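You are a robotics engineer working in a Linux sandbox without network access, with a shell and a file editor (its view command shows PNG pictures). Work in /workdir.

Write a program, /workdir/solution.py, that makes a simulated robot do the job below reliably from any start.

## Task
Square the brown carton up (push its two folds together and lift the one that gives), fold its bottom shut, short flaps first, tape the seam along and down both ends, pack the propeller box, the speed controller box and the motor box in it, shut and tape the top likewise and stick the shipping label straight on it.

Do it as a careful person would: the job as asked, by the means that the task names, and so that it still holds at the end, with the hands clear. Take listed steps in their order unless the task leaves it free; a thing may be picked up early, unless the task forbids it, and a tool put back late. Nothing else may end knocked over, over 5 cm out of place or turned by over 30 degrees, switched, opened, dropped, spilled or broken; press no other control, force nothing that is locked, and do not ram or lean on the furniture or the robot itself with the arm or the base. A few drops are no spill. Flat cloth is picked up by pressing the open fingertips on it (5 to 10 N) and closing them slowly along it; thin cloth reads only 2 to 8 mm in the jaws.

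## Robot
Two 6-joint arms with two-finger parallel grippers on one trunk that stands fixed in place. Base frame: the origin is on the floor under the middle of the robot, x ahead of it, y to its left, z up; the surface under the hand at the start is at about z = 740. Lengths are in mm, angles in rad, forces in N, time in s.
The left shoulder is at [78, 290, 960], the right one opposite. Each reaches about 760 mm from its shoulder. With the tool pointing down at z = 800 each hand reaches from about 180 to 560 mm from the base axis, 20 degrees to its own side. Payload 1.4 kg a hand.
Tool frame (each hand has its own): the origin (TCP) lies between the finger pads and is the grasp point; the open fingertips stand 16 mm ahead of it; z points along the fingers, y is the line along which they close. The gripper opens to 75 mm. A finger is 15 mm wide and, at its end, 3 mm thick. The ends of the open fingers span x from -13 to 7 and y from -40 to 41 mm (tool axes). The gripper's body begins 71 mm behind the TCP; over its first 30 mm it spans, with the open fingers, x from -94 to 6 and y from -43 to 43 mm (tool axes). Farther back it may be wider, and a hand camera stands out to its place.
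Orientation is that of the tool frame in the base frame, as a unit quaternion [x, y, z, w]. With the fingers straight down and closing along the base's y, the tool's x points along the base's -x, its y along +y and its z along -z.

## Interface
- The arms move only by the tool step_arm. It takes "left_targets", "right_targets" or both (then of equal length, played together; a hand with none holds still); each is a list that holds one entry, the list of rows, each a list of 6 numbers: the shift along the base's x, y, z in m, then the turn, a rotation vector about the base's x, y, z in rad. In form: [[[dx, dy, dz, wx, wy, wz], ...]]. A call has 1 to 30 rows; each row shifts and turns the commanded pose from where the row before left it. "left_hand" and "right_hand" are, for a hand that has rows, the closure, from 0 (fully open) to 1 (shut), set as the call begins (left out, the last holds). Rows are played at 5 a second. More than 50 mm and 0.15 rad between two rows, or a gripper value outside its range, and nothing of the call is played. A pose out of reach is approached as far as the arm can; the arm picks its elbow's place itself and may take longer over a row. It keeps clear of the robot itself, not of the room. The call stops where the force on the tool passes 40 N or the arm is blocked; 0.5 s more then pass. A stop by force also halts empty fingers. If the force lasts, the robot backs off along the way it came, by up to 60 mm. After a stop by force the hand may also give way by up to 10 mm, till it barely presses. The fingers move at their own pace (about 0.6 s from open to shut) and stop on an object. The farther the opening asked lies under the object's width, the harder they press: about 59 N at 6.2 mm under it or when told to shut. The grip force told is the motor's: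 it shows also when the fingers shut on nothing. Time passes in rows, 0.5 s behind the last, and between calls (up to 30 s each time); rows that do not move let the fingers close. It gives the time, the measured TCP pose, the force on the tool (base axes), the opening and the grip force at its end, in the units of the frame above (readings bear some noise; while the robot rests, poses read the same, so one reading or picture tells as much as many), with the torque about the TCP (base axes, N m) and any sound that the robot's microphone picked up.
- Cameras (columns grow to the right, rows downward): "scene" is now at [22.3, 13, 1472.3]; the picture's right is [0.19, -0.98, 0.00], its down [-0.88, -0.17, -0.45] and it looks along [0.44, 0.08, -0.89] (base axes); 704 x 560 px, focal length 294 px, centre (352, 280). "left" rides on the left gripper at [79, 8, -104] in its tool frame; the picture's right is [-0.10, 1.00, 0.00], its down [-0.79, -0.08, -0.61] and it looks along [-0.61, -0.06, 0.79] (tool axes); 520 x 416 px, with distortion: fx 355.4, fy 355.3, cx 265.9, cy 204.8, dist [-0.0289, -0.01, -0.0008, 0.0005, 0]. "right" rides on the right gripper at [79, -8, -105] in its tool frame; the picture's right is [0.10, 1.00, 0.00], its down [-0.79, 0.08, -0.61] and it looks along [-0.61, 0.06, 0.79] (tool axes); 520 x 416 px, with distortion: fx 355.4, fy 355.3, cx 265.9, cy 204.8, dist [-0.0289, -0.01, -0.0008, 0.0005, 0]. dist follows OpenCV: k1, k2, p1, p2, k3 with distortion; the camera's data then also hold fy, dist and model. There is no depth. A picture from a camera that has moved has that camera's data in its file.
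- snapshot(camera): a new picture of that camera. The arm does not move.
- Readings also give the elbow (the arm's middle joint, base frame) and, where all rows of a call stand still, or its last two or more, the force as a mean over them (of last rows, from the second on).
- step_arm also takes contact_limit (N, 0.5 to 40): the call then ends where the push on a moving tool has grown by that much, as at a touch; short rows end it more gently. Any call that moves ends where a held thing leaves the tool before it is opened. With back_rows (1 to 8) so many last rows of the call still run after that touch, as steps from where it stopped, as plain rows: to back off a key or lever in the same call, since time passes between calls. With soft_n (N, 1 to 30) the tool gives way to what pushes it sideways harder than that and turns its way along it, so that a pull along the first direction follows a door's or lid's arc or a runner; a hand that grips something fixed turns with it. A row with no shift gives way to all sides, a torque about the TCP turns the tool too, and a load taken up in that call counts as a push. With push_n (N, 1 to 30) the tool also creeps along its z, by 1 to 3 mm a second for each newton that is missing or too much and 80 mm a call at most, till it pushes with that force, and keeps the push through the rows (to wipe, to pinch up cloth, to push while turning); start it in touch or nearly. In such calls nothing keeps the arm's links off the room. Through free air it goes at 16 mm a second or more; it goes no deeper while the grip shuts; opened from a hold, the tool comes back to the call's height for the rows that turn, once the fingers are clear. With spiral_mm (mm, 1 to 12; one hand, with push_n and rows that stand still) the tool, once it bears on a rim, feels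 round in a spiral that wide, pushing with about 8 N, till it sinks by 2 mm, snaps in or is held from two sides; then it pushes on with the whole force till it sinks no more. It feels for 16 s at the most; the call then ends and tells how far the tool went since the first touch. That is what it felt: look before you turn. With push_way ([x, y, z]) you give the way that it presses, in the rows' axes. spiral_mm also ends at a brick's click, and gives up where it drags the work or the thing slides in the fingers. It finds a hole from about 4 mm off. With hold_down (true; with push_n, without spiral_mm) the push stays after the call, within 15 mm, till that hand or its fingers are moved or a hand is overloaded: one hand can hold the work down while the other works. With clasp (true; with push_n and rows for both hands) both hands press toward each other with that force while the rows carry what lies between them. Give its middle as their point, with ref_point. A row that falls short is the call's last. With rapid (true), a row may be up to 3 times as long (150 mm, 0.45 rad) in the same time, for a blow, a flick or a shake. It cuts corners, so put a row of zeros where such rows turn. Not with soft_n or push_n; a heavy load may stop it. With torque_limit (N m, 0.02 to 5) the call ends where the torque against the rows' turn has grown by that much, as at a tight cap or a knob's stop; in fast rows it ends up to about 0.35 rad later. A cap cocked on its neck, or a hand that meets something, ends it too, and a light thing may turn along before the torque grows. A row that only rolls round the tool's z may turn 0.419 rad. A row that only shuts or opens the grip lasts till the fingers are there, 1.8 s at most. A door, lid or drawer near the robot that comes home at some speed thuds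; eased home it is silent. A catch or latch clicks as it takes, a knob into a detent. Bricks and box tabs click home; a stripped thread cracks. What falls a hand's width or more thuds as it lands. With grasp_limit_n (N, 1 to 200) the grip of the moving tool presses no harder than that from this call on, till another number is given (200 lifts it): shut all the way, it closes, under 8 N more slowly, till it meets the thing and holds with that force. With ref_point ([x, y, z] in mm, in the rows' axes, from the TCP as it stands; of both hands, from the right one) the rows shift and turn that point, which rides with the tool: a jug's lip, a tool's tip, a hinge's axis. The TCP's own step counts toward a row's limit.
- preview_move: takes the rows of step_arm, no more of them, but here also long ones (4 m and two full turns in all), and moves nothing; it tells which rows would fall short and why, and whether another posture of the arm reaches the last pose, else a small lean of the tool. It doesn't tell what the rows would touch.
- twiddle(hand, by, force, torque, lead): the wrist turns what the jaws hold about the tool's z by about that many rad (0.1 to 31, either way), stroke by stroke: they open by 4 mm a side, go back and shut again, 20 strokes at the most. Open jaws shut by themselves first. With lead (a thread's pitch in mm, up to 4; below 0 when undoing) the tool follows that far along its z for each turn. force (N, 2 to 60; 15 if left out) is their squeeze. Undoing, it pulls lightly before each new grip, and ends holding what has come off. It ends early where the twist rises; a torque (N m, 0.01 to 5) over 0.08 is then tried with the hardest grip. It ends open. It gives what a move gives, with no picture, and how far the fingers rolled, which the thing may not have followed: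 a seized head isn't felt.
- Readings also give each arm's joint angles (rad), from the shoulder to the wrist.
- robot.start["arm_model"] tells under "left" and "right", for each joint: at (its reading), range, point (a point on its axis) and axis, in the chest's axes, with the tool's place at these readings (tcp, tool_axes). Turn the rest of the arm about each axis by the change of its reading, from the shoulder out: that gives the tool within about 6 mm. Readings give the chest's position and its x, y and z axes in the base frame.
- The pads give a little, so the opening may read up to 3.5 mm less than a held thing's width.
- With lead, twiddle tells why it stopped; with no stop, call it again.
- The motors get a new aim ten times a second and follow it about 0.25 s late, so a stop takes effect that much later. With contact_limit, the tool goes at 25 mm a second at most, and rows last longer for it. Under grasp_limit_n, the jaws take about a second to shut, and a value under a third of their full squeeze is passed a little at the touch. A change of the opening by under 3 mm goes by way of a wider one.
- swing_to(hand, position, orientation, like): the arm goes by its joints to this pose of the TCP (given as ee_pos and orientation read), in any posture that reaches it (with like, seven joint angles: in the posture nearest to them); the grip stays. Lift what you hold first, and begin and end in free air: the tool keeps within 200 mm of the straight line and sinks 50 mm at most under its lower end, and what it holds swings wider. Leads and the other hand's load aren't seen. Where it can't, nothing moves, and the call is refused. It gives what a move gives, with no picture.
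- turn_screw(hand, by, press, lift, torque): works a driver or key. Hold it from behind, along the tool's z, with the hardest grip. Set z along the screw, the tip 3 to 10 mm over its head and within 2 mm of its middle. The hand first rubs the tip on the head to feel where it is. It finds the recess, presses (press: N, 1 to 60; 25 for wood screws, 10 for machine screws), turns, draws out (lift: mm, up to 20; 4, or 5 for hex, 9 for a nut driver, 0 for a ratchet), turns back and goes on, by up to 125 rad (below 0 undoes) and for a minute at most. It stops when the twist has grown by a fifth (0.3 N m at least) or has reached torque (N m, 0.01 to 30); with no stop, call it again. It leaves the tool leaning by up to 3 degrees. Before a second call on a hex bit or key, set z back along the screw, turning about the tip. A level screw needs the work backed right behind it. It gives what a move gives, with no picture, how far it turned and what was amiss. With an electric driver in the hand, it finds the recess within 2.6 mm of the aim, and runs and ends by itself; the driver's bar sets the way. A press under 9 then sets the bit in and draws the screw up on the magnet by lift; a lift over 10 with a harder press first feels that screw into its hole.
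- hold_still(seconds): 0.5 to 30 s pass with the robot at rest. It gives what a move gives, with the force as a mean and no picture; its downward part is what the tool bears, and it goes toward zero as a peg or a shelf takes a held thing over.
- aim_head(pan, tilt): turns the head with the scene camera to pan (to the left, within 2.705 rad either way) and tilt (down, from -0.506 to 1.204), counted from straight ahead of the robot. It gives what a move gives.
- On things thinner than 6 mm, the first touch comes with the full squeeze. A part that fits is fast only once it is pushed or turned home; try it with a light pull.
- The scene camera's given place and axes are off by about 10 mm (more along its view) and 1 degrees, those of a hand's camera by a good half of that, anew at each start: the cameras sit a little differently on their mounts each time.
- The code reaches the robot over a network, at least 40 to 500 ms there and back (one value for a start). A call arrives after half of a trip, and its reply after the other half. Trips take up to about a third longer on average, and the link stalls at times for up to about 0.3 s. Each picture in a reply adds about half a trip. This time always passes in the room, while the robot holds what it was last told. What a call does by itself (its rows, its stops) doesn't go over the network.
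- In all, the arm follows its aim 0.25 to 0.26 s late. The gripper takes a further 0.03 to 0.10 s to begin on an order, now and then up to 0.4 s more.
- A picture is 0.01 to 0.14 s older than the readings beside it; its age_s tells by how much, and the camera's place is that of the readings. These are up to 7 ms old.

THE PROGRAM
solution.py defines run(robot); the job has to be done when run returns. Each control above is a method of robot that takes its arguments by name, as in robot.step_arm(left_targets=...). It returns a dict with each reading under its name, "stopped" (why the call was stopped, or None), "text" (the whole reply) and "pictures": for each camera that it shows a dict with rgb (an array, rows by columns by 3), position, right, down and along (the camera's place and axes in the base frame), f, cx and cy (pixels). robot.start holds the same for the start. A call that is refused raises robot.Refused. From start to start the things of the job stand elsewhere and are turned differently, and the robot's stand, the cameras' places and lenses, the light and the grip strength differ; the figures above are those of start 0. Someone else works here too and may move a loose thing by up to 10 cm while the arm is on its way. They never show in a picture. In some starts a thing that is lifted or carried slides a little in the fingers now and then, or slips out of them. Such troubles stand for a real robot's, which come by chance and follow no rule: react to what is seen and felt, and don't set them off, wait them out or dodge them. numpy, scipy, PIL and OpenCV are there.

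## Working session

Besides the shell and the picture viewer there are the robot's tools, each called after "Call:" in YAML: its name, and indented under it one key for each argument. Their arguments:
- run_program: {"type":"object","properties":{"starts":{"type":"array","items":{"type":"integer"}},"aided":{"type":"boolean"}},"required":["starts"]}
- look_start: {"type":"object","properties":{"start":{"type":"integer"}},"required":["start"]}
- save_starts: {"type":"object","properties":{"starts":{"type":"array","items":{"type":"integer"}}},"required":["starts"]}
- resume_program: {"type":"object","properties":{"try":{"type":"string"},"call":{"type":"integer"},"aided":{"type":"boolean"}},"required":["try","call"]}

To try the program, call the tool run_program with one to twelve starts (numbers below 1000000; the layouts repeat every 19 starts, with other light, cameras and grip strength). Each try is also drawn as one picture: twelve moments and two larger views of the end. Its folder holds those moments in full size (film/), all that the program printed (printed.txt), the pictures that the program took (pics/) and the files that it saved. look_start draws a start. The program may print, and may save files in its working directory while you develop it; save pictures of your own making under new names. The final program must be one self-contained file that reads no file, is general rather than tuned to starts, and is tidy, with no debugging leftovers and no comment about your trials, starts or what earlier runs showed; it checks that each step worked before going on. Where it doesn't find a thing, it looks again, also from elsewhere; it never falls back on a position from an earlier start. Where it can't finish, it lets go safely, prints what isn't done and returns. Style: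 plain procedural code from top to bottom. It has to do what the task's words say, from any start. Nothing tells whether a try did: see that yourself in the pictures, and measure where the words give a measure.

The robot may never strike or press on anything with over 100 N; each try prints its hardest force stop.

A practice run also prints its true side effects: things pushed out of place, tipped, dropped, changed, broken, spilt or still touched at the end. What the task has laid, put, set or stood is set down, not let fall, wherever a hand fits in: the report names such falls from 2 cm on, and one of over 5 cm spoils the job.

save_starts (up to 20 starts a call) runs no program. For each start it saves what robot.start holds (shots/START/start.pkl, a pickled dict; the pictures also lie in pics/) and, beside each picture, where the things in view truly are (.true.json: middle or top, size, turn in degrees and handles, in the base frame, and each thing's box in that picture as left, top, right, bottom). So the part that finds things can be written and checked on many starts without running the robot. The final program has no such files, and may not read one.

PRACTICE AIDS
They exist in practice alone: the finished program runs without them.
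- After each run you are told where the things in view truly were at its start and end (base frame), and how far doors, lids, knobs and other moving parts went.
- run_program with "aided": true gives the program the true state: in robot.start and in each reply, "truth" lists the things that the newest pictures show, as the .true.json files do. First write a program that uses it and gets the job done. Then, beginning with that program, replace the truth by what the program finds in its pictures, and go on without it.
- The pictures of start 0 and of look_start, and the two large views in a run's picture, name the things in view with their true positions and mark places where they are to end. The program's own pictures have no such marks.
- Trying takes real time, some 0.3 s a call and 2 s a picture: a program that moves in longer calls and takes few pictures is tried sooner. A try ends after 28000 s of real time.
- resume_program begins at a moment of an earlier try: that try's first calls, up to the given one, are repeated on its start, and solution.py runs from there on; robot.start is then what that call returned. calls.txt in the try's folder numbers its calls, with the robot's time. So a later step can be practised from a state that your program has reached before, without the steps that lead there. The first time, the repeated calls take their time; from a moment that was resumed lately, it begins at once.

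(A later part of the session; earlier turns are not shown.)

```bash
cd /workdir; ls; ls src dev; wc -l src/*; cat src/a_geometry.py src/b_things.py src/c_arms.py
```

```text
__pycache__
dev
pics
runs
shots
solution.py
src
start0
dev:
b.sh
build.sh
cal042.pkl
cal1.py
cal2.py
cal3.py
crop.py
dall.sh
devcal.py
dry.py
dry2.py
dry3.py
e1.py
e10.py
e11.py
e12.py
e13.py
e14.py
e15.py
e16.py
e17.py
e18.py
e19.py
e2.py
e20.py
e21.py
e22.py
e23.py
e24.py
e25.py
e3.py
e4.py
e5.py
e6.py
e7.py
e8.py
e9.py
edge.py
emap.py
f.sh
fq.py
kin.py
last.sh
layouts.pkl
layouts.py
lib0.py
lib1.py
lib2.py
maps.py
mk.sh
mont.py
off.py
overlay.py
s2.sh
s3.sh
shape.py
sph.py
sub.py
sum.sh
top.py
viz.py
x1.py
x2.py
x3.py
zoom.py

src:
a_geometry.py
b_things.py
c_arms.py
d_motion.py
e_vision.py
f_finding.py
g_looking.py
h_planning.py
i_handling.py
j_carton.py
k_taping.py
z_run.py
  127 src/a_geometry.py
  105 src/b_things.py
  176 src/c_arms.py
  247 src/d_motion.py
  279 src/e_vision.py
  115 src/f_finding.py
   93 src/g_looking.py
   96 src/h_planning.py
  213 src/i_handling.py
  344 src/j_carton.py
  282 src/k_taping.py
  116 src/z_run.py
 2193 total
"""Sets up, packs, tapes and labels the brown carton with two arms.

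The carton is squared lying on its side, stood on its head to have its bottom shut and taped,
turned upright, packed, shut, taped and labelled. Lengths are in mm, forces in N, joint angles
in rad and all other angles in degrees.
"""
from collections import namedtuple
from types import SimpleNamespace

import cv2
import numpy as np
from numpy.linalg import norm
from scipy.optimize import least_squares
from scipy.spatial.transform import Rotation

DEG = np.pi / 180
ZERO = np.zeros(3)
AHEAD, LEFT, UP = np.eye(3)
TABLE = 740.0

# What is known as the job goes on: the robot, its last readings, and where the things are.
world = SimpleNamespace()


class Trouble(Exception):
    """A step did not go as it should."""


# ------------------------------------------------------------------ geometry

def spin(axis, angle):
    """Rotation matrices about a base axis, for angles in rad of any shape."""
    i, j = (axis + 1) % 3, (axis + 2) % 3
    R = np.zeros(np.shape(angle) + (3, 3))
    R[..., axis, axis] = 1
    R[..., i, i] = R[..., j, j] = np.cos(angle)
    R[..., j, i] = np.sin(angle)
    R[..., i, j] = -R[..., j, i]
    return R


def Rx(angle):
    return spin(0, angle * DEG)


def Ry(angle):
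    return spin(1, angle * DEG)


def Rz(angle):
    return spin(2, angle * DEG)


def sin(angle):
    return np.sin(angle * DEG)


def cos(angle):
    return np.cos(angle * DEG)


def wrap(angle, period=360):
    return (angle + period / 2) % period - period / 2


def rotvec(R):
    return Rotation.from_matrix(R).as_rotvec()


def rotmat(w):
    return Rotation.from_rotvec(w).as_matrix()


def apply(R, v):
    return (R @ np.asarray(v, float)[..., None])[..., 0]


def inverse(R):
    return np.swapaxes(R, -1, -2)


def unit(v):
    return v / norm(v, axis=-1, keepdims=True)


def grid(*axes):
    return np.stack(np.meshgrid(*axes, indexing='ij'), -1).reshape(-1, len(axes)).astype(float)


CUBE = grid((0, 1), (0, 1), (0, 1))


def slab(corner, a, b, c):
    """The eight corners of a box, from one corner and its three edges."""
    return np.asarray(corner, float) + CUBE @ np.array([a, b, c], float)


def block(xs, ys, zs):
    return grid(xs, ys, zs)


def disc(centre, radius, zs):
    angles = np.arange(0, 360, 15)
    return np.array([(centre[0] + radius * cos(a), centre[1] + radius * sin(a), z)
                     for z in zs for a in angles])


def at_place(points, place):
    """Points moved from a thing's own frame to its place (x, y, yaw) on the table."""
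    place = np.asarray(place, float)
    return apply(Rz(place[..., 2]), points) + place * [1, 1, 0]


def gaps(spheres, solids):
    """The least distance of each sphere (..., 4) from the boxes (n, 8, 3)."""
    edges = solids[:, [4, 2, 1]] - solids[:, :1]
    axes = unit(edges)
    local = (spheres[..., :3] @ axes.reshape(-1, 3).T).reshape(spheres.shape[:-1] + (-1, 3))
    d = np.abs(local - apply(axes, solids.mean(1))) - norm(edges, axis=2) / 2
    return (norm(np.maximum(d, 0), axis=-1) + np.minimum(d.max(-1), 0)).min(-1) - spheres[..., 3]


def sphere_gap(a, b):
    """The least distance between two sets of spheres."""
    d = norm(a[..., :, None, :3] - b[..., None, :, :3], axis=-1)
    return (d - a[..., :, None, 3] - b[..., None, :, 3]).min((-1, -2))


# ------------------------------------------------------------------ the things

LENGTH, WIDTH, CARD, FLAP = 210.0, 140.0, 3.6, 70.7
HINGE = (48.0, 44.0, 48.0, 44.0)   # half the height of the front, right, back and left wall
FLAT, INVERTED, LYING, UPRIGHT = range(4)   # quarter turns away from the robot

# wall: the angle between a long and a short wall. flaps: bottom four, then top four; 90 is shut.
Carton = namedtuple('Carton', 'place turns wall flaps')

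BOXES = {'propeller box': (140.0, 44.0, 28.0),
         'speed controller box': (78.0, 50.0, 26.0),
         'motor box': (56.0, 56.0, 42.0)}
BOX_COLOURS = dict(zip(BOXES, ('orange', 'green', 'blue')))
BOX_MASS, BOX_SQUEEZE = 0.08, 20

# The tape gun in its own frame, as it lies on its side with the handle behind.
GUN_HEIGHT = TABLE + 29
GUN_ROLLER = np.array([143.0, -50.0, 0.0])
GUN_HANDLE, GUN_MASS, GUN_MIDDLE = 23.0, 0.45, np.array([20.0, 0.0, 0.0])
GUN_SOLIDS = np.array([block((-152, -16), (-28, -5), (-29, 16)),
                       block((-16, 94), (-46, 64), (-29, 25)),
                       block((94, 155), (-62, -10), (-29, 25))])
GUN_SPHERES = np.array([(39 + 30 * cos(a), 9 + 30 * sin(a), 0, 30) for a in range(0, 360, 60)]
                       + [(143, -50, z, 14) for z in (-14, 14)]
                       + [(110, -30, z, 18) for z in (-10, 10)]
                       + [(x, -16.5, 0, 17) for x in range(-140, -20, 25)], float)

# The feeder in its own frame, with the label standing out toward the robot.
FEEDER = block((-53, 57), (-59, 59), (TABLE, TABLE + 75))
LABEL_END = np.array([-83.0, 0.0, TABLE + 75])
LABEL = block((-83, 17), (-30, 30), (TABLE + 75, TABLE + 75.2))

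# The leaflet leans back from the middle of its lower edge.
LEAFLET_SLOPE = np.array([0.589, 0.0, 0.808])
LEAFLET = slab((0, -210, TABLE), 328 * LEAFLET_SLOPE, 420 * LEFT, (8.1, 0, -5.9))
DRAWINGS = [slab(TABLE * UP + (up - 27) * LEAFLET_SLOPE + (left - width / 2) * LEFT,
                 54 * LEAFLET_SLOPE, width * LEFT, ZERO)
            for left, up, width in ((-102, 44, 100), (100, 47, 80), (150, 133, 62), (49, 135, 78),
                                    (-53, 127, 64), (150, 215, 54), (47, 222, 54), (-55, 226, 48),
                                    (-157, 227, 60))]

# The robot's own base plate and camera post, and the side wall of the room.
FIXTURES = np.array([block((-70, 156), (-403, 403), (875, 893)),
                     block((-60, 20), (-40, 40), (890, 1500)),
                     block((-300, 900), (520, 540), (0, 1600))])
TABLE_TOP = block((150, 1000), (-950, 550), (TABLE - 40, TABLE))[None]


def carton_slabs(carton):
    """The carton's four walls and eight flaps as it rests on the table."""
    side = WIDTH * np.array([0, -cos(carton.wall), sin(carton.wall)])
    corners = np.cumsum([LENGTH / 2 * LEFT - side / 2, -LENGTH * LEFT, side, LENGTH * LEFT, -side], 0)
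    slabs = np.zeros((12, 8, 3))
    for k in range(4):
        start, run = corners[k], corners[k + 1] - corners[k]
        along = unit(run)
        out = np.array([0, -along[2], along[1]])
        slabs[k] = slab(start - HINGE[k] * AHEAD, run, 2 * HINGE[k] * AHEAD, CARD * out)
        for index, end in ((k, -AHEAD), (k + 4, AHEAD)):
            angle = carton.flaps[index]
            face = out * cos(angle) + end * sin(angle)
            slabs[4 + index] = slab(start + CARD * along + HINGE[k] * end + CARD / 2 * (out - face),
                                    run - 2 * CARD * along, FLAP * (end * cos(angle) - out * sin(angle)),
                                    CARD * face)
    slabs = slabs @ Ry(90 * carton.turns).T
    slabs[..., 2] += TABLE - slabs[..., 2].min()
    return at_place(slabs, carton.place)


def with_flaps(carton, indices, angle):
    flaps = np.array(carton.flaps, float)
    flaps[list(indices)] = angle
    return carton._replace(flaps=flaps)


def box_solid(name, place):
    length, width, height = BOXES[name]
    return at_place(block((-length / 2, length / 2), (-width / 2, width / 2),
                          (TABLE, TABLE + height)), place)


def solids_of(name, place):
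    if name in BOXES:
        return box_solid(name, place)[None]
    if name == 'tape gun':
        return at_place(GUN_SOLIDS + GUN_HEIGHT * UP, place)
    if name == 'label feeder':
        return at_place(np.array([FEEDER, LABEL]), place)
    return at_place(LEAFLET[None], place)


def obstacles(*without):
    """Everything that stands on the table, and the fixtures, as boxes."""
    solids = [FIXTURES] + [solids_of(name, place) for name, place in world.places.items()
                           if name not in without]
    if world.carton and 'carton' not in without:
        solids += [carton_slabs(carton) for carton in [world.carton] + world.maybe]
    return np.concatenate(solids)


def loose_things():
    """The things on the table that may be put aside."""
    return [name for name in (*BOXES, 'tape gun') if name in world.places]


# ------------------------------------------------------------------ the arms

HANDS = ('left', 'right')
OTHER = {'left': 'right', 'right': 'left'}
SIDE = {'left': -1, 'right': 1}
SHOULDER = {hand: np.array([60.0, -300.0 * SIDE[hand], 960.0]) for hand in HANDS}
UPPER_ARM, FOREARM, ELBOW_BEND, WRIST = 264.0, 252.2, 0.2402, 74.0
TOOL = np.array([44.0, 0.0, 166.3])
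LOWEST = np.array([-2.583, -1.535, 0.035, -1.535, 0.035, -2.059])
HIGHEST = np.array([3.019, 2.059, 3.054, 1.535, 3.106, 2.059])
STIFFNESS = np.array([80.0, 80.0, 80.0, 10.0, 10.0, 10.0])   # N m per rad
BACKLASH = np.array([.12, .05, .03, .04, .05, .04]) * DEG
FRICTION = {'left': np.array([.2, 1.3, .85, .75, .7, .6]) * DEG + BACKLASH,   # the lag that it causes
            'right': np.array([.25, .9, .85, .65, .75, .55]) * DEG + BACKLASH}
MOST_TRIM = np.array([1, 1.5, 1.5, 3, 3, 3]) * DEG
DOWN = np.diag([-1.0, 1.0, -1.0])
TIP = np.array([-0.5, 0.0, 16.0])
HEEL = np.array([-8.0, 0.0, 16.0])   # the corner of the fingertips that does not slip

# The spread of each arm's errors: joint zeros, give under load, camera mount, shoulder mount.
ARM_ERRORS = np.r_[np.array([1, 1, 1, 2, 1.5, 2]) * DEG, 0, .002, .002, .012, .02, 0,
                   5, 4, 7, [.5 * DEG] * 3, [4] * 3, [DEG] * 3]

# What a hand holds, in the tool's frame.
Cargo = namedtuple('Cargo', 'name width mass middle spheres')
NOTHING = Cargo(None, 0.0, 0.0, ZERO, np.zeros((0, 4)))

# A point of the tool is to be at p with the tool turned to R, pushing with force.
Goal = namedtuple('Goal', 'p R point jaws force cargo squeeze', defaults=(ZERO, 0.0, ZERO, NOTHING, 200))


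def tool(yaw, pitch=0, lean=0, roll=0):
    """Fingers down, then pitched to point toward yaw and leant to point to the left of it."""
    return Rz(yaw) @ Ry(-pitch) @ Rx(lean) @ Rz(roll) @ DOWN


def shifted(goal, by=ZERO, **changes):
    return goal._replace(p=goal.p + by, **changes)


def backed(goal, distance, up=0, **changes):
    return shifted(goal, up * UP - distance * goal.R[:, 2], force=ZERO, **changes)


def placed(goal, place):
    """A goal moved from a thing's own frame to its place, or to many places."""
    R = Rz(place[..., 2])
    return goal._replace(p=at_place(goal.p, place), R=R @ goal.R, force=apply(R, goal.force))


def tip_depth(R, direction):
    """How far the corners of the shut fingertips stand out from their middle in a direction."""
    return np.abs(direction @ R) @ [7.5, 3, 0]


def chain(hand, q):
    """The tool's pose, and a point on each joint's axis with that axis, for joints (..., 6)."""
    s = SIDE[hand]
    base = spin(2, s * q[..., 0])
    link = [(base @ spin(1, a))[..., 2] for a in (q[..., 1], q[..., 1] + q[..., 2] - ELBOW_BEND)]
    wrist = base @ spin(1, q[..., 1:4].sum(-1))
    R = wrist @ spin(0, s * (q[..., 4] - np.pi / 2)) @ spin(2, s * q[..., 5])
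    none = 0 * link[0]
    points = np.cumsum(np.stack([none + SHOULDER[hand], 20 * base[..., 0], UPPER_ARM * link[0],
                                 FOREARM * link[1], WRIST * wrist[..., 2], none], -2), -2)
    axes = np.stack([none + s * UP] + [base[..., 1]] * 3 + [s * wrist[..., 0], s * R[..., 2]], -2)
    return points[..., 5, :] + R @ TOOL, R, points, axes


def joint_margin(q):
    return np.minimum(q - LOWEST, HIGHEST - q).min(-1)


def inverse_chain(hand, p, R):
    """The joints for a pose of the tool, and how far they are from their limits."""
    s = SIDE[hand]
    w = p - R @ TOOL - SHOULDER[hand]
    azimuth = np.arctan2(w[..., 1], w[..., 0])
    M = spin(2, -azimuth) @ R
    pitch = (np.arctan2(M[..., 0, 2], M[..., 2, 2]) + 0.6) % (2 * np.pi) - 0.6
    out = np.hypot(w[..., 0], w[..., 1]) - 20 - WRIST * np.sin(pitch)
    up = w[..., 2] - WRIST * np.cos(pitch)
    span = np.hypot(out, up)
    elbow = np.arccos(np.clip((span ** 2 - UPPER_ARM ** 2 - FOREARM ** 2)
                              / (2 * UPPER_ARM * FOREARM), -1, 1))
    lift = np.arctan2(out, up) - np.arctan2(FOREARM * np.sin(elbow),
                                            UPPER_ARM + FOREARM * np.cos(elbow))
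    q = np.stack([s * azimuth, lift, elbow + ELBOW_BEND, pitch - lift - elbow - ELBOW_BEND,
                  np.pi / 2 - s * np.arcsin(np.clip(M[..., 1, 2], -1, 1)),
                  s * np.arctan2(M[..., 1, 0], M[..., 1, 1])], -1)
    return q, np.minimum(joint_margin(q), (UPPER_ARM + FOREARM - span) / 150)


def torques(links, where, force):
    """The joint torques (N m) of a force that acts at a place."""
    points, axes = links[2:]
    moments = np.cross(where[..., None, :] - points, np.asarray(force)[..., None, :])
    return (moments * axes).sum(-1) / 1000


def outer_torques(links, goal):
    """The joint torques that carry a goal's cargo and push with its force."""
    p, R = links[:2]
    return (torques(links, p + R @ goal.cargo.middle, 9.81 * goal.cargo.mass * UP)
            + torques(links, p + R @ goal.point, goal.force))


def weight_torques(links):
    """The joint torques that carry the arm itself."""
    p, R, points, axes = links
    middles = [points[..., i:i + 2, :].mean(-2) for i in (1, 2, 3, 4)]
    middles.append(points[..., 5, :] + 70 * R[..., 2])
    return sum(torques(links, middle, 9.81 * mass * UP) * (np.arange(6) < i + 2)
               for i, (middle, mass) in enumerate(zip(middles, (1.24, .85, .46, .35, .75))))


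def true_pose(hand, q, load, errors):
    """Where the tool truly is when the joints read q and bear the torques load."""
    p, R = chain(hand, q + errors[:6] - errors[6:12] * load)[:2]
    tilt = rotmat(errors[21:24])
    return apply(tilt, p - SHOULDER[hand]) + SHOULDER[hand] + errors[18:21], tilt @ R


def joint_load(hand, q, goal):
    links = chain(hand, q)
    return weight_torques(links) + outer_torques(links, goal)


def tool_pose(hand, q, goal):
    return true_pose(hand, q, joint_load(hand, q, goal), world.arms[hand].errors)


def solve(hand, goal):
    """The joint readings at which the tool truly meets a goal, and their margin."""
    p = aim_p = goal.p - apply(goal.R, goal.point)
    aim_R = goal.R
    for _ in range(2):
        q = inverse_chain(hand, aim_p, aim_R)[0]
        got_p, got_R = tool_pose(hand, q, goal)
        aim_p, aim_R = aim_p + p - got_p, goal.R @ inverse(got_R) @ aim_R
    return inverse_chain(hand, aim_p, aim_R)


def hand_spheres(hand, jaws):
    """The gripper with its camera as spheres in the tool's frame, the fingertips first."""
    finger = [(-.5, 2, 10, 7), (-5, 4, -8, 11), (-10, 7, -28, 17), (-18, 12, -50, 22),
              (-65, 12, -64, 20)]
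    camera = -8 * SIDE[hand]
    return np.array([(x, s * (y + jaws / 2), z, r) for x, y, z, r in finger for s in (1, -1)]
                    + [(x, y, -82, 26) for x in (-18, -70) for y in (-21, 21)]
                    + [(-44, 0, z, 32) for z in (-110, -140, -170)]
                    + [(x, camera, -126, 8) for x in (0, 20, 40, 60)] + [(86, camera, -113, 19)])


def arm_spheres(hand, q, jaws, cargo=NOTHING):
    """The whole arm as spheres (..., n, 4): gripper, cargo, wrist, forearm and upper arm."""
    p, R, points, axes = chain(hand, q + world.arms[hand].errors[:6])
    points, axes = np.moveaxis(points, -2, 0), np.moveaxis(axes, -2, 0)
    carried = np.vstack([hand_spheres(hand, jaws), cargo.spheres])
    along = (points[3] - points[2]) / FOREARM
    knee = points[2] + 60 * (along * np.sin(ELBOW_BEND) + np.cross(along, axes[2]) * np.cos(ELBOW_BEND))
    rods = [(points[4], points[4] - 65 * SIDE[hand] * axes[4], 3, 36),
            (points[3] - 15 * axes[3], points[3] + 15 * axes[3], 2, 38), (points[3], knee, 7, 40),
            (points[2] - 25 * axes[2], points[2] + 25 * axes[2], 2, 42), (points[2], points[1], 6, 42)]
    centres = np.concatenate([p[..., None, :] + carried[:, :3] @ inverse(R)]
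                             + [np.linspace(a, b, n, axis=-2) for a, b, n, r in rods], -2)
    radii = np.concatenate([carried[:, 3]] + [[r] * n for a, b, n, r in rods])
    return np.concatenate([centres, np.broadcast_to(radii[:, None], centres.shape[:-1] + (1,))], -1)


def clearance(spheres, solids):
    """How far an arm is from the boxes and from its own upper arm."""
    return np.minimum(gaps(spheres[..., :-3, :], solids).min(-1),
                      sphere_gap(spheres[..., :-20, :], spheres[..., -6:, :]) - 10)
```

```bash
cd /workdir; cat src/d_motion.py src/h_planning.py
```

```text
# ------------------------------------------------------------------ moving

def readings(hand):
    angles = np.array(world.reply[hand + '_joint angles'], float)[[0, 1, 3, 4, 5, 6]]
    return angles - BACKLASH * world.arms[hand].drift


def opening(hand):
    return world.reply[hand + '_width']


def measured(hand):
    """The hand's last goal, moved to where the hand has really got to."""
    goal = world.arms[hand].goal
    p, R = tool_pose(hand, readings(hand), goal)
    return goal._replace(p=p + R @ goal.point, R=R)


def adopt(hand):
    """Take where the hand is as its goal, with no push."""
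    arm = world.arms[hand]
    arm.trim, arm.wanted = np.zeros(6), readings(hand)
    arm.goal = arm.goal._replace(force=ZERO)
    arm.goal = measured(hand)


def spheres_now(hand):
    return arm_spheres(hand, readings(hand), opening(hand), world.arms[hand].goal.cargo)


def motor_aims(hand, path, goal):
    """Aims for the soft joints that make up for their friction, the cargo and the wanted push."""
    arm = world.arms[hand]
    aims = path + arm.trim + outer_torques(chain(hand, path), goal) / STIFFNESS
    for aim, q in zip(aims, path):
        arm.drift = np.clip(arm.drift + (q - arm.wanted) / (0.25 * DEG), -1, 1)
        arm.wanted = q
        aim += FRICTION[hand] * arm.drift
    return np.clip(aims, LOWEST + 0.01, HIGHEST - 0.01)


def resample(path, counts):
    """Divide each step of a path into so many parts."""
    return np.vstack([path[:1]] + [np.linspace(a, b, n + 1)[1:]
                                   for a, b, n in zip(path, path[1:], counts)])


def rows_of(hand, path):
    p, R = chain(hand, path)[:2]
    return np.c_[np.diff(p, axis=0) / 1000, rotvec(R[1:] @ inverse(R[:-1]))]


def rows_needed(hand, path, step, turn):
    rows = rows_of(hand, path)
    return np.maximum(norm(rows[:, :3], axis=1) * 1000 / step, norm(rows[:, 3:], axis=1) / turn)


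def play(paths, goals, rest):
    """Run the arms together through joints and forces (n, 9), to end at their goals."""
    count = max(len(path) for path in paths.values()) + rest
    aims, grips = {}, {}
    for hand, path in paths.items():
        arm = world.arms[hand]
        path = path[np.minimum(np.arange(count), len(path) - 1)]
        pushing = goals[hand]._replace(force=path[:, 6:])
        aims[hand] = np.vstack([arm.sent, motor_aims(hand, path[:, :6], pushing)])
        if goals[hand].jaws != arm.goal.jaws:
            grips[hand + '_hand'] = float(np.clip(1 - goals[hand].jaws / 75, 0, 1))
            grips['grasp_limit_n'] = min(goals[hand].squeeze for hand in paths)
        arm.goal = goals[hand]
    parts = np.max([rows_needed(hand, aims[hand], 45, 0.135) for hand in aims], 0).astype(int) + 1
    aims = {hand: resample(aims[hand], parts) for hand in aims}
    for first in range(0, parts.sum(), 30):
        targets = {}
        for hand, path in aims.items():
            targets[hand + '_targets'] = [rows_of(hand, path[first:first + 31]).tolist()]
            world.arms[hand].sent = path[first:first + 31][-1]
        world.reply = world.robot.step_arm(**targets, **grips)
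        world.heard += (world.reply.get('heard') or '').split(', ')
        grips = {}
        if world.reply['stopped']:
            for hand in HANDS:
                adopt(hand)
                world.arms[hand].sent = readings(hand)
            raise Trouble(world.reply['stopped'])
        for hand in aims:
            if any(key.startswith(hand + ' hand out of reach') for key in world.reply):
                adopt(hand)
                raise Trouble('the %s hand could not follow its way' % hand)


def move(step=10, turn=6, rest=1, **ways):
    """Move the hands in straight lines, side by side, through a goal or a list of goals each."""
    ways = {hand: way if isinstance(way, list) else [way] for hand, way in ways.items()}
    last = {hand: world.arms[hand].goal for hand in ways}
    paths = {hand: [np.r_[world.arms[hand].wanted, last[hand].force]] for hand in ways}
    for k in range(max(len(way) for way in ways.values())):
        legs, count = {}, 1
        for hand, way in ways.items():
            a, b = last[hand], way[min(k, len(way) - 1)]
            a, w = shifted(a, a.R @ (b.point - a.point)), rotvec(b.R @ a.R.T)
            count = max(count, norm(b.p - a.p) / step, norm(w) / (turn * DEG), norm(b.force - a.force) / 2)
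            legs[hand], last[hand] = (a, b, w), b
        t = np.linspace(0, 1, int(np.ceil(count)) + 1)[1:, None]
        for hand, (a, b, w) in legs.items():
            line = b._replace(p=a.p + t * (b.p - a.p), R=rotmat(t * w) @ a.R,
                              force=a.force + t * (b.force - a.force))
            q, margin = solve(hand, line)
            if margin.min() < -0.04:
                raise Trouble('the %s hand cannot reach there' % hand)
            paths[hand] += list(np.c_[q, line.force])
    paths = {hand: np.array(path) for hand, path in paths.items()}
    swing = np.max([np.abs(np.diff(path[:, :6], axis=0)).max(1) for path in paths.values()], 0)
    parts = (swing / (1.3 * turn * DEG)).astype(int) + 1
    play({hand: resample(path, parts)[1:] for hand, path in paths.items()}, last, rest)


def settle(*hands, within=2.0):
    """Trim the aims of hands that are free until they are truly at their goals."""
    for _ in range(4):
        off = [hand for hand in hands if norm(measured(hand).p - world.arms[hand].goal.p) > within]
        if not off:
            return
        for hand in off:
            arm = world.arms[hand]
            error = arm.wanted - readings(hand)
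            error *= np.abs(error) > np.array([.08, .08, .08, .15, .15, .3]) * DEG
            gain = np.where(error * arm.drift > 0.9 * np.abs(error), 1, 0.4)
            arm.trim = np.clip(arm.trim + gain * error, -MOST_TRIM, MOST_TRIM)
            arm.drift = np.where(error, np.sign(error), arm.drift)
        move(rest=2, **{hand: world.arms[hand].goal for hand in off})


def wait(seconds):
    world.reply = world.robot.hold_still(seconds=seconds)


def grip(hand, jaws, squeeze=200):
    move(rest=4 if squeeze == 200 else 7, **{hand: world.arms[hand].goal._replace(jaws=jaws, squeeze=squeeze)})


def free_way(hand, start, end, jaws, other, solids):
    """Joints from start to end that keep clear of the boxes and of the other arm's spheres."""
    def room(q):
        spheres = arm_spheres(hand, q, jaws, world.arms[hand].goal.cargo)
        return np.minimum(clearance(spheres, solids), sphere_gap(spheres, other) - 20)

    def line(*stops):
        stops = np.array(stops)
        return resample(stops, (np.abs(np.diff(stops, axis=0)).max(1) / 0.06).astype(int) + 1)

    def is_free(path):
        need = 30
        for q, there in ((start, room_at_ends[0]), (end, room_at_ends[1])):
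            need = np.minimum(need, there - 3 + 25 * np.abs(path - q).max(1))
        return (room(path) >= need).all()

    room_at_ends = room(np.array([start, end]))
    if is_free(line(start, end)):
        return line(start, end)
    random = np.random.default_rng(0)
    raised = np.array([0, -0.15, -0.15, 0.15, 0, 0])
    for spread in (0.5, 1, 1.5, 2, 3, 4):
        vias = np.array([start, end]) + spread * (raised + random.normal(0, 0.15, (120, 2, 6)))
        vias += random.uniform(0, 0.5, (120, 2, 1)) * np.array([end - start, start - end])
        vias = np.clip(vias, LOWEST + 0.1, HIGHEST - 0.1)
        paths = [line(start, *via, end) for via in vias[room(vias).min(1) > 25]]
        for path in sorted(paths, key=len)[:40]:
            if is_free(path):
                return path
    raise Trouble('the %s arm has no free way' % hand)


def travel(rest=2, **goals):
    """Bring the hands through free air to their goals, together where that is safe."""
    solids = np.concatenate([obstacles(), TABLE_TOP])
    ends, jaws, paths = {}, {}, {}
    for hand, goal in goals.items():
        ends[hand], margin = solve(hand, goal)
        if margin < 0:
            raise Trouble('the %s hand cannot reach there' % hand)
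        jaws[hand] = max(goal.jaws, opening(hand))

    def spheres(hand, q):
        return arm_spheres(hand, q, jaws[hand], goals[hand].cargo)

    def follow(paths):
        for hand, path in paths.items():
            arm = world.arms[hand]
            arm.trim = np.zeros(6)
            pace = 0.7 if arm.goal.cargo.name else 1.0
            rows = np.r_[0, np.cumsum(rows_needed(hand, path, 42 * pace, 0.125 * pace) + 1e-6)]
            t = np.linspace(0, 1, int(rows[-1]) + 3)[1:]
            eased = rows[-1] * np.interp(t, [0, t[0], 1 - t[0], 1], [0, t[0] / 2, 1 - t[0] / 2, 1])
            paths[hand] = np.array([np.interp(eased, rows, joint) for joint in path.T]).T
        count = max(len(path) for path in paths.values())
        return {hand: path[np.minimum(np.arange(count), len(path) - 1)] for hand, path in paths.items()}

    def run(paths):
        play({hand: np.c_[path, np.zeros((len(path), 3))] for hand, path in paths.items()}, goals, rest)

    order = sorted(goals, key=lambda hand: -sphere_gap(spheres(hand, ends[hand]), spheres_now(OTHER[hand])))
    other = spheres_now(OTHER[order[0]])
    for hand in order:
        paths[hand] = free_way(hand, world.arms[hand].wanted, ends[hand], jaws[hand], other, solids)
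        other = spheres(hand, ends[hand])
    paths = follow(paths)
    if len(paths) == 2:
        apart = sphere_gap(*[spheres(hand, path) for hand, path in paths.items()])
        if apart.min() < min(50, apart[0] - 3, apart[-1] - 3):
            for hand in order:
                run({hand: paths[hand]})
            return
    run(paths)


def park(**azimuths):
    """Draw the hands in to their own shoulders, turned outward, for the head to see the table."""
    goals = {}
    for hand, azimuth in (azimuths or {'left': 5, 'right': 30}).items():
        yaw, goal = -SIDE[hand] * azimuth, world.arms[hand].goal
        p = SHOULDER[hand] + Rz(yaw) @ [270, 0, 40]
        if norm(p - goal.p) > 1:
            goals[hand] = goal._replace(p=p, R=tool(yaw, 15), point=ZERO, force=ZERO)
    if goals:
        travel(**goals)


def renew_aim(hand):
    """Tell the robot the hand's aim outright, as steps add up wrongly after a stop."""
    p, R = chain(hand, world.arms[hand].sent)[:2]
    world.reply = world.robot.swing_to(hand=hand, position=p.tolist(), like=world.reply[hand + '_joint angles'],
                                       orientation=Rotation.from_matrix(R).as_quat().tolist())


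def start_arms(robot):
    world.robot, world.reply, world.heard, world.arms = robot, robot.start, [], {}
    for hand in HANDS:
        arm = world.arms[hand] = SimpleNamespace(errors=np.zeros(24), drift=np.zeros(6))
        p, R = chain(hand, readings(hand))[:2]
        camera = robot.start['pictures'][hand]
        axes = np.array([camera[key] for key in ('right', 'down', 'along')], float).T
        arm.goal, arm.mount = Goal(p, R, jaws=75.0), (R.T @ (camera['position'] - p), R.T @ axes)
        arm.sent = readings(hand)
        adopt(hand)



# ------------------------------------------------------------------ planning
#
# A pose is a dict with a goal for one hand or both, given about a thing's place. It may also hold
# the 'body' that the hands move, the 'share' of the way to that place at which it is taken, and
# an 'offset' of the thing from that place.
# A job is a list of parts; each part is a dict of the styles it can be done in, with their poses.
# Ease is 1 where there is fair room for the joints and round the arms, and 0 where there is none.

# The carton's places for its jobs, each in the middle of where both arms can do that job.
SQUARING_PLACE = np.array([435.0, -205.0, -8.0])
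TURNING_PLACE = np.array([440.0, -140.0, -8.0])
FOLDING_PLACE = {INVERTED: np.array([380.0, -130.0, 0.0]), UPRIGHT: np.array([385.0, -190.0, -2.0])}
TAPING_PLACE = {INVERTED: np.array([428.0, -190.0, 42.0]), UPRIGHT: np.array([432.0, -160.0, 37.0])}
NEARBY = grid(range(-45, 31, 15), range(-50, 51, 25), range(-6, 7, 3))


def body_of(solids):
    """Boxes as a cloud of small spheres."""
    edges = solids[:, [4, 2, 1]] - solids[:, :1]
    points = (solids[:, :1] + grid(np.linspace(0, 1, 5), (0, 1), (0, 1)) @ edges).reshape(-1, 3)
    return np.c_[points, np.zeros(len(points))]


def carton_body(carton, shift=ZERO):
    return body_of(carton_slabs(carton._replace(place=ZERO)) + shift)[::2]


def stance(pose, places):
    """For each place, the ease of a pose for the arms alone, and all that it fills as spheres."""
    easy, arms, aimed = np.full(len(places), 2.0), [], []
    for hand in HANDS:
        if hand in pose:
            goal = placed(pose[hand], places)
            q, margin = solve(hand, goal)
            aims = q + outer_torques(chain(hand, q), goal) / STIFFNESS
            arms.append(arm_spheres(hand, q, goal.jaws, goal.cargo))
            aimed.append(arm_spheres(hand, aims, goal.jaws) if goal.force.any() else arms[-1])
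            easy = np.min([easy, margin / 0.12, (joint_margin(aims) + 0.04) / 0.12,
                           clearance(aimed[-1], FIXTURES) / 20], 0)
    if len(arms) == 2:
        easy = np.minimum(easy, np.minimum(sphere_gap(*arms), sphere_gap(*aimed)) / 20)
    if 'body' in pose:
        arms.append(np.insert(at_place(pose['body'][:, :3], places[:, None]), 3, 0, axis=-1))
    return easy, np.concatenate(arms, -2)


def on_the_way(pose, places, start):
    places = places if start is None else start + pose.get('share', 1) * (places - start)
    return places + apply(Rz(places[:, 2]), pose.get('offset', ZERO))


def ease(poses, places, solids, movable=(), start=None, slack=0):
    """The ease of going through some poses, for each place. Movable things only lessen it."""
    easy = np.full(len(places), 2.0)
    for pose in poses:
        live = np.flatnonzero(easy > 0)
        if len(live):
            own, spheres = stance(pose, on_the_way(pose, places[live], start))
            easy[live] = np.minimum(easy[live], own)
            live, spheres = live[own > 0], spheres[own > 0]
        if len(live):
            easy[live] = np.minimum(easy[live], (gaps(spheres, solids).min(-1) + slack) / 20)
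            if len(movable):
                easy[live] = np.minimum(easy[live], np.maximum(gaps(spheres, movable).min(-1) / 15, 0.9))
    return easy


def rate(job, places, start=None):
    """The ease of each part of a job on the carton, by style and place."""
    solids = obstacles('carton', *loose_things())
    movable = np.array([solid for name in loose_things() for solid in solids_of(name, world.places[name])])
    return [np.array([ease(poses, places, solids, movable, start) for poses in part.values()])
            for part in job]


def job_ease(job, places, start=None):
    return np.min([ratings.max(0) for ratings in rate(job, places, start)], 0)


def choose(around, easy):
    """The best of the places nearby another, given their ease; and its ease."""
    best = (np.minimum(easy, 1) - norm(NEARBY / [150, 250, 30], axis=1) - 9 * (easy < 0.15)).argmax()
    return around + NEARBY[best], min(easy[best], 1)


def room_of(poses, place, start=None):
    return np.vstack([stance(pose, on_the_way(pose, place[None], start))[1][0] for pose in poses])


def best_styles(job, place, start=None):
    """The style in which each part of a job is best done at a place, and the room that it takes."""
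    styles = [list(part)[np.minimum(ratings, 1.05).argmax()]
              for part, ratings in zip(job, rate(job, place[None], start))]
    return styles, np.vstack([room_of(part[style], place, start) for part, style in zip(job, styles)])
```

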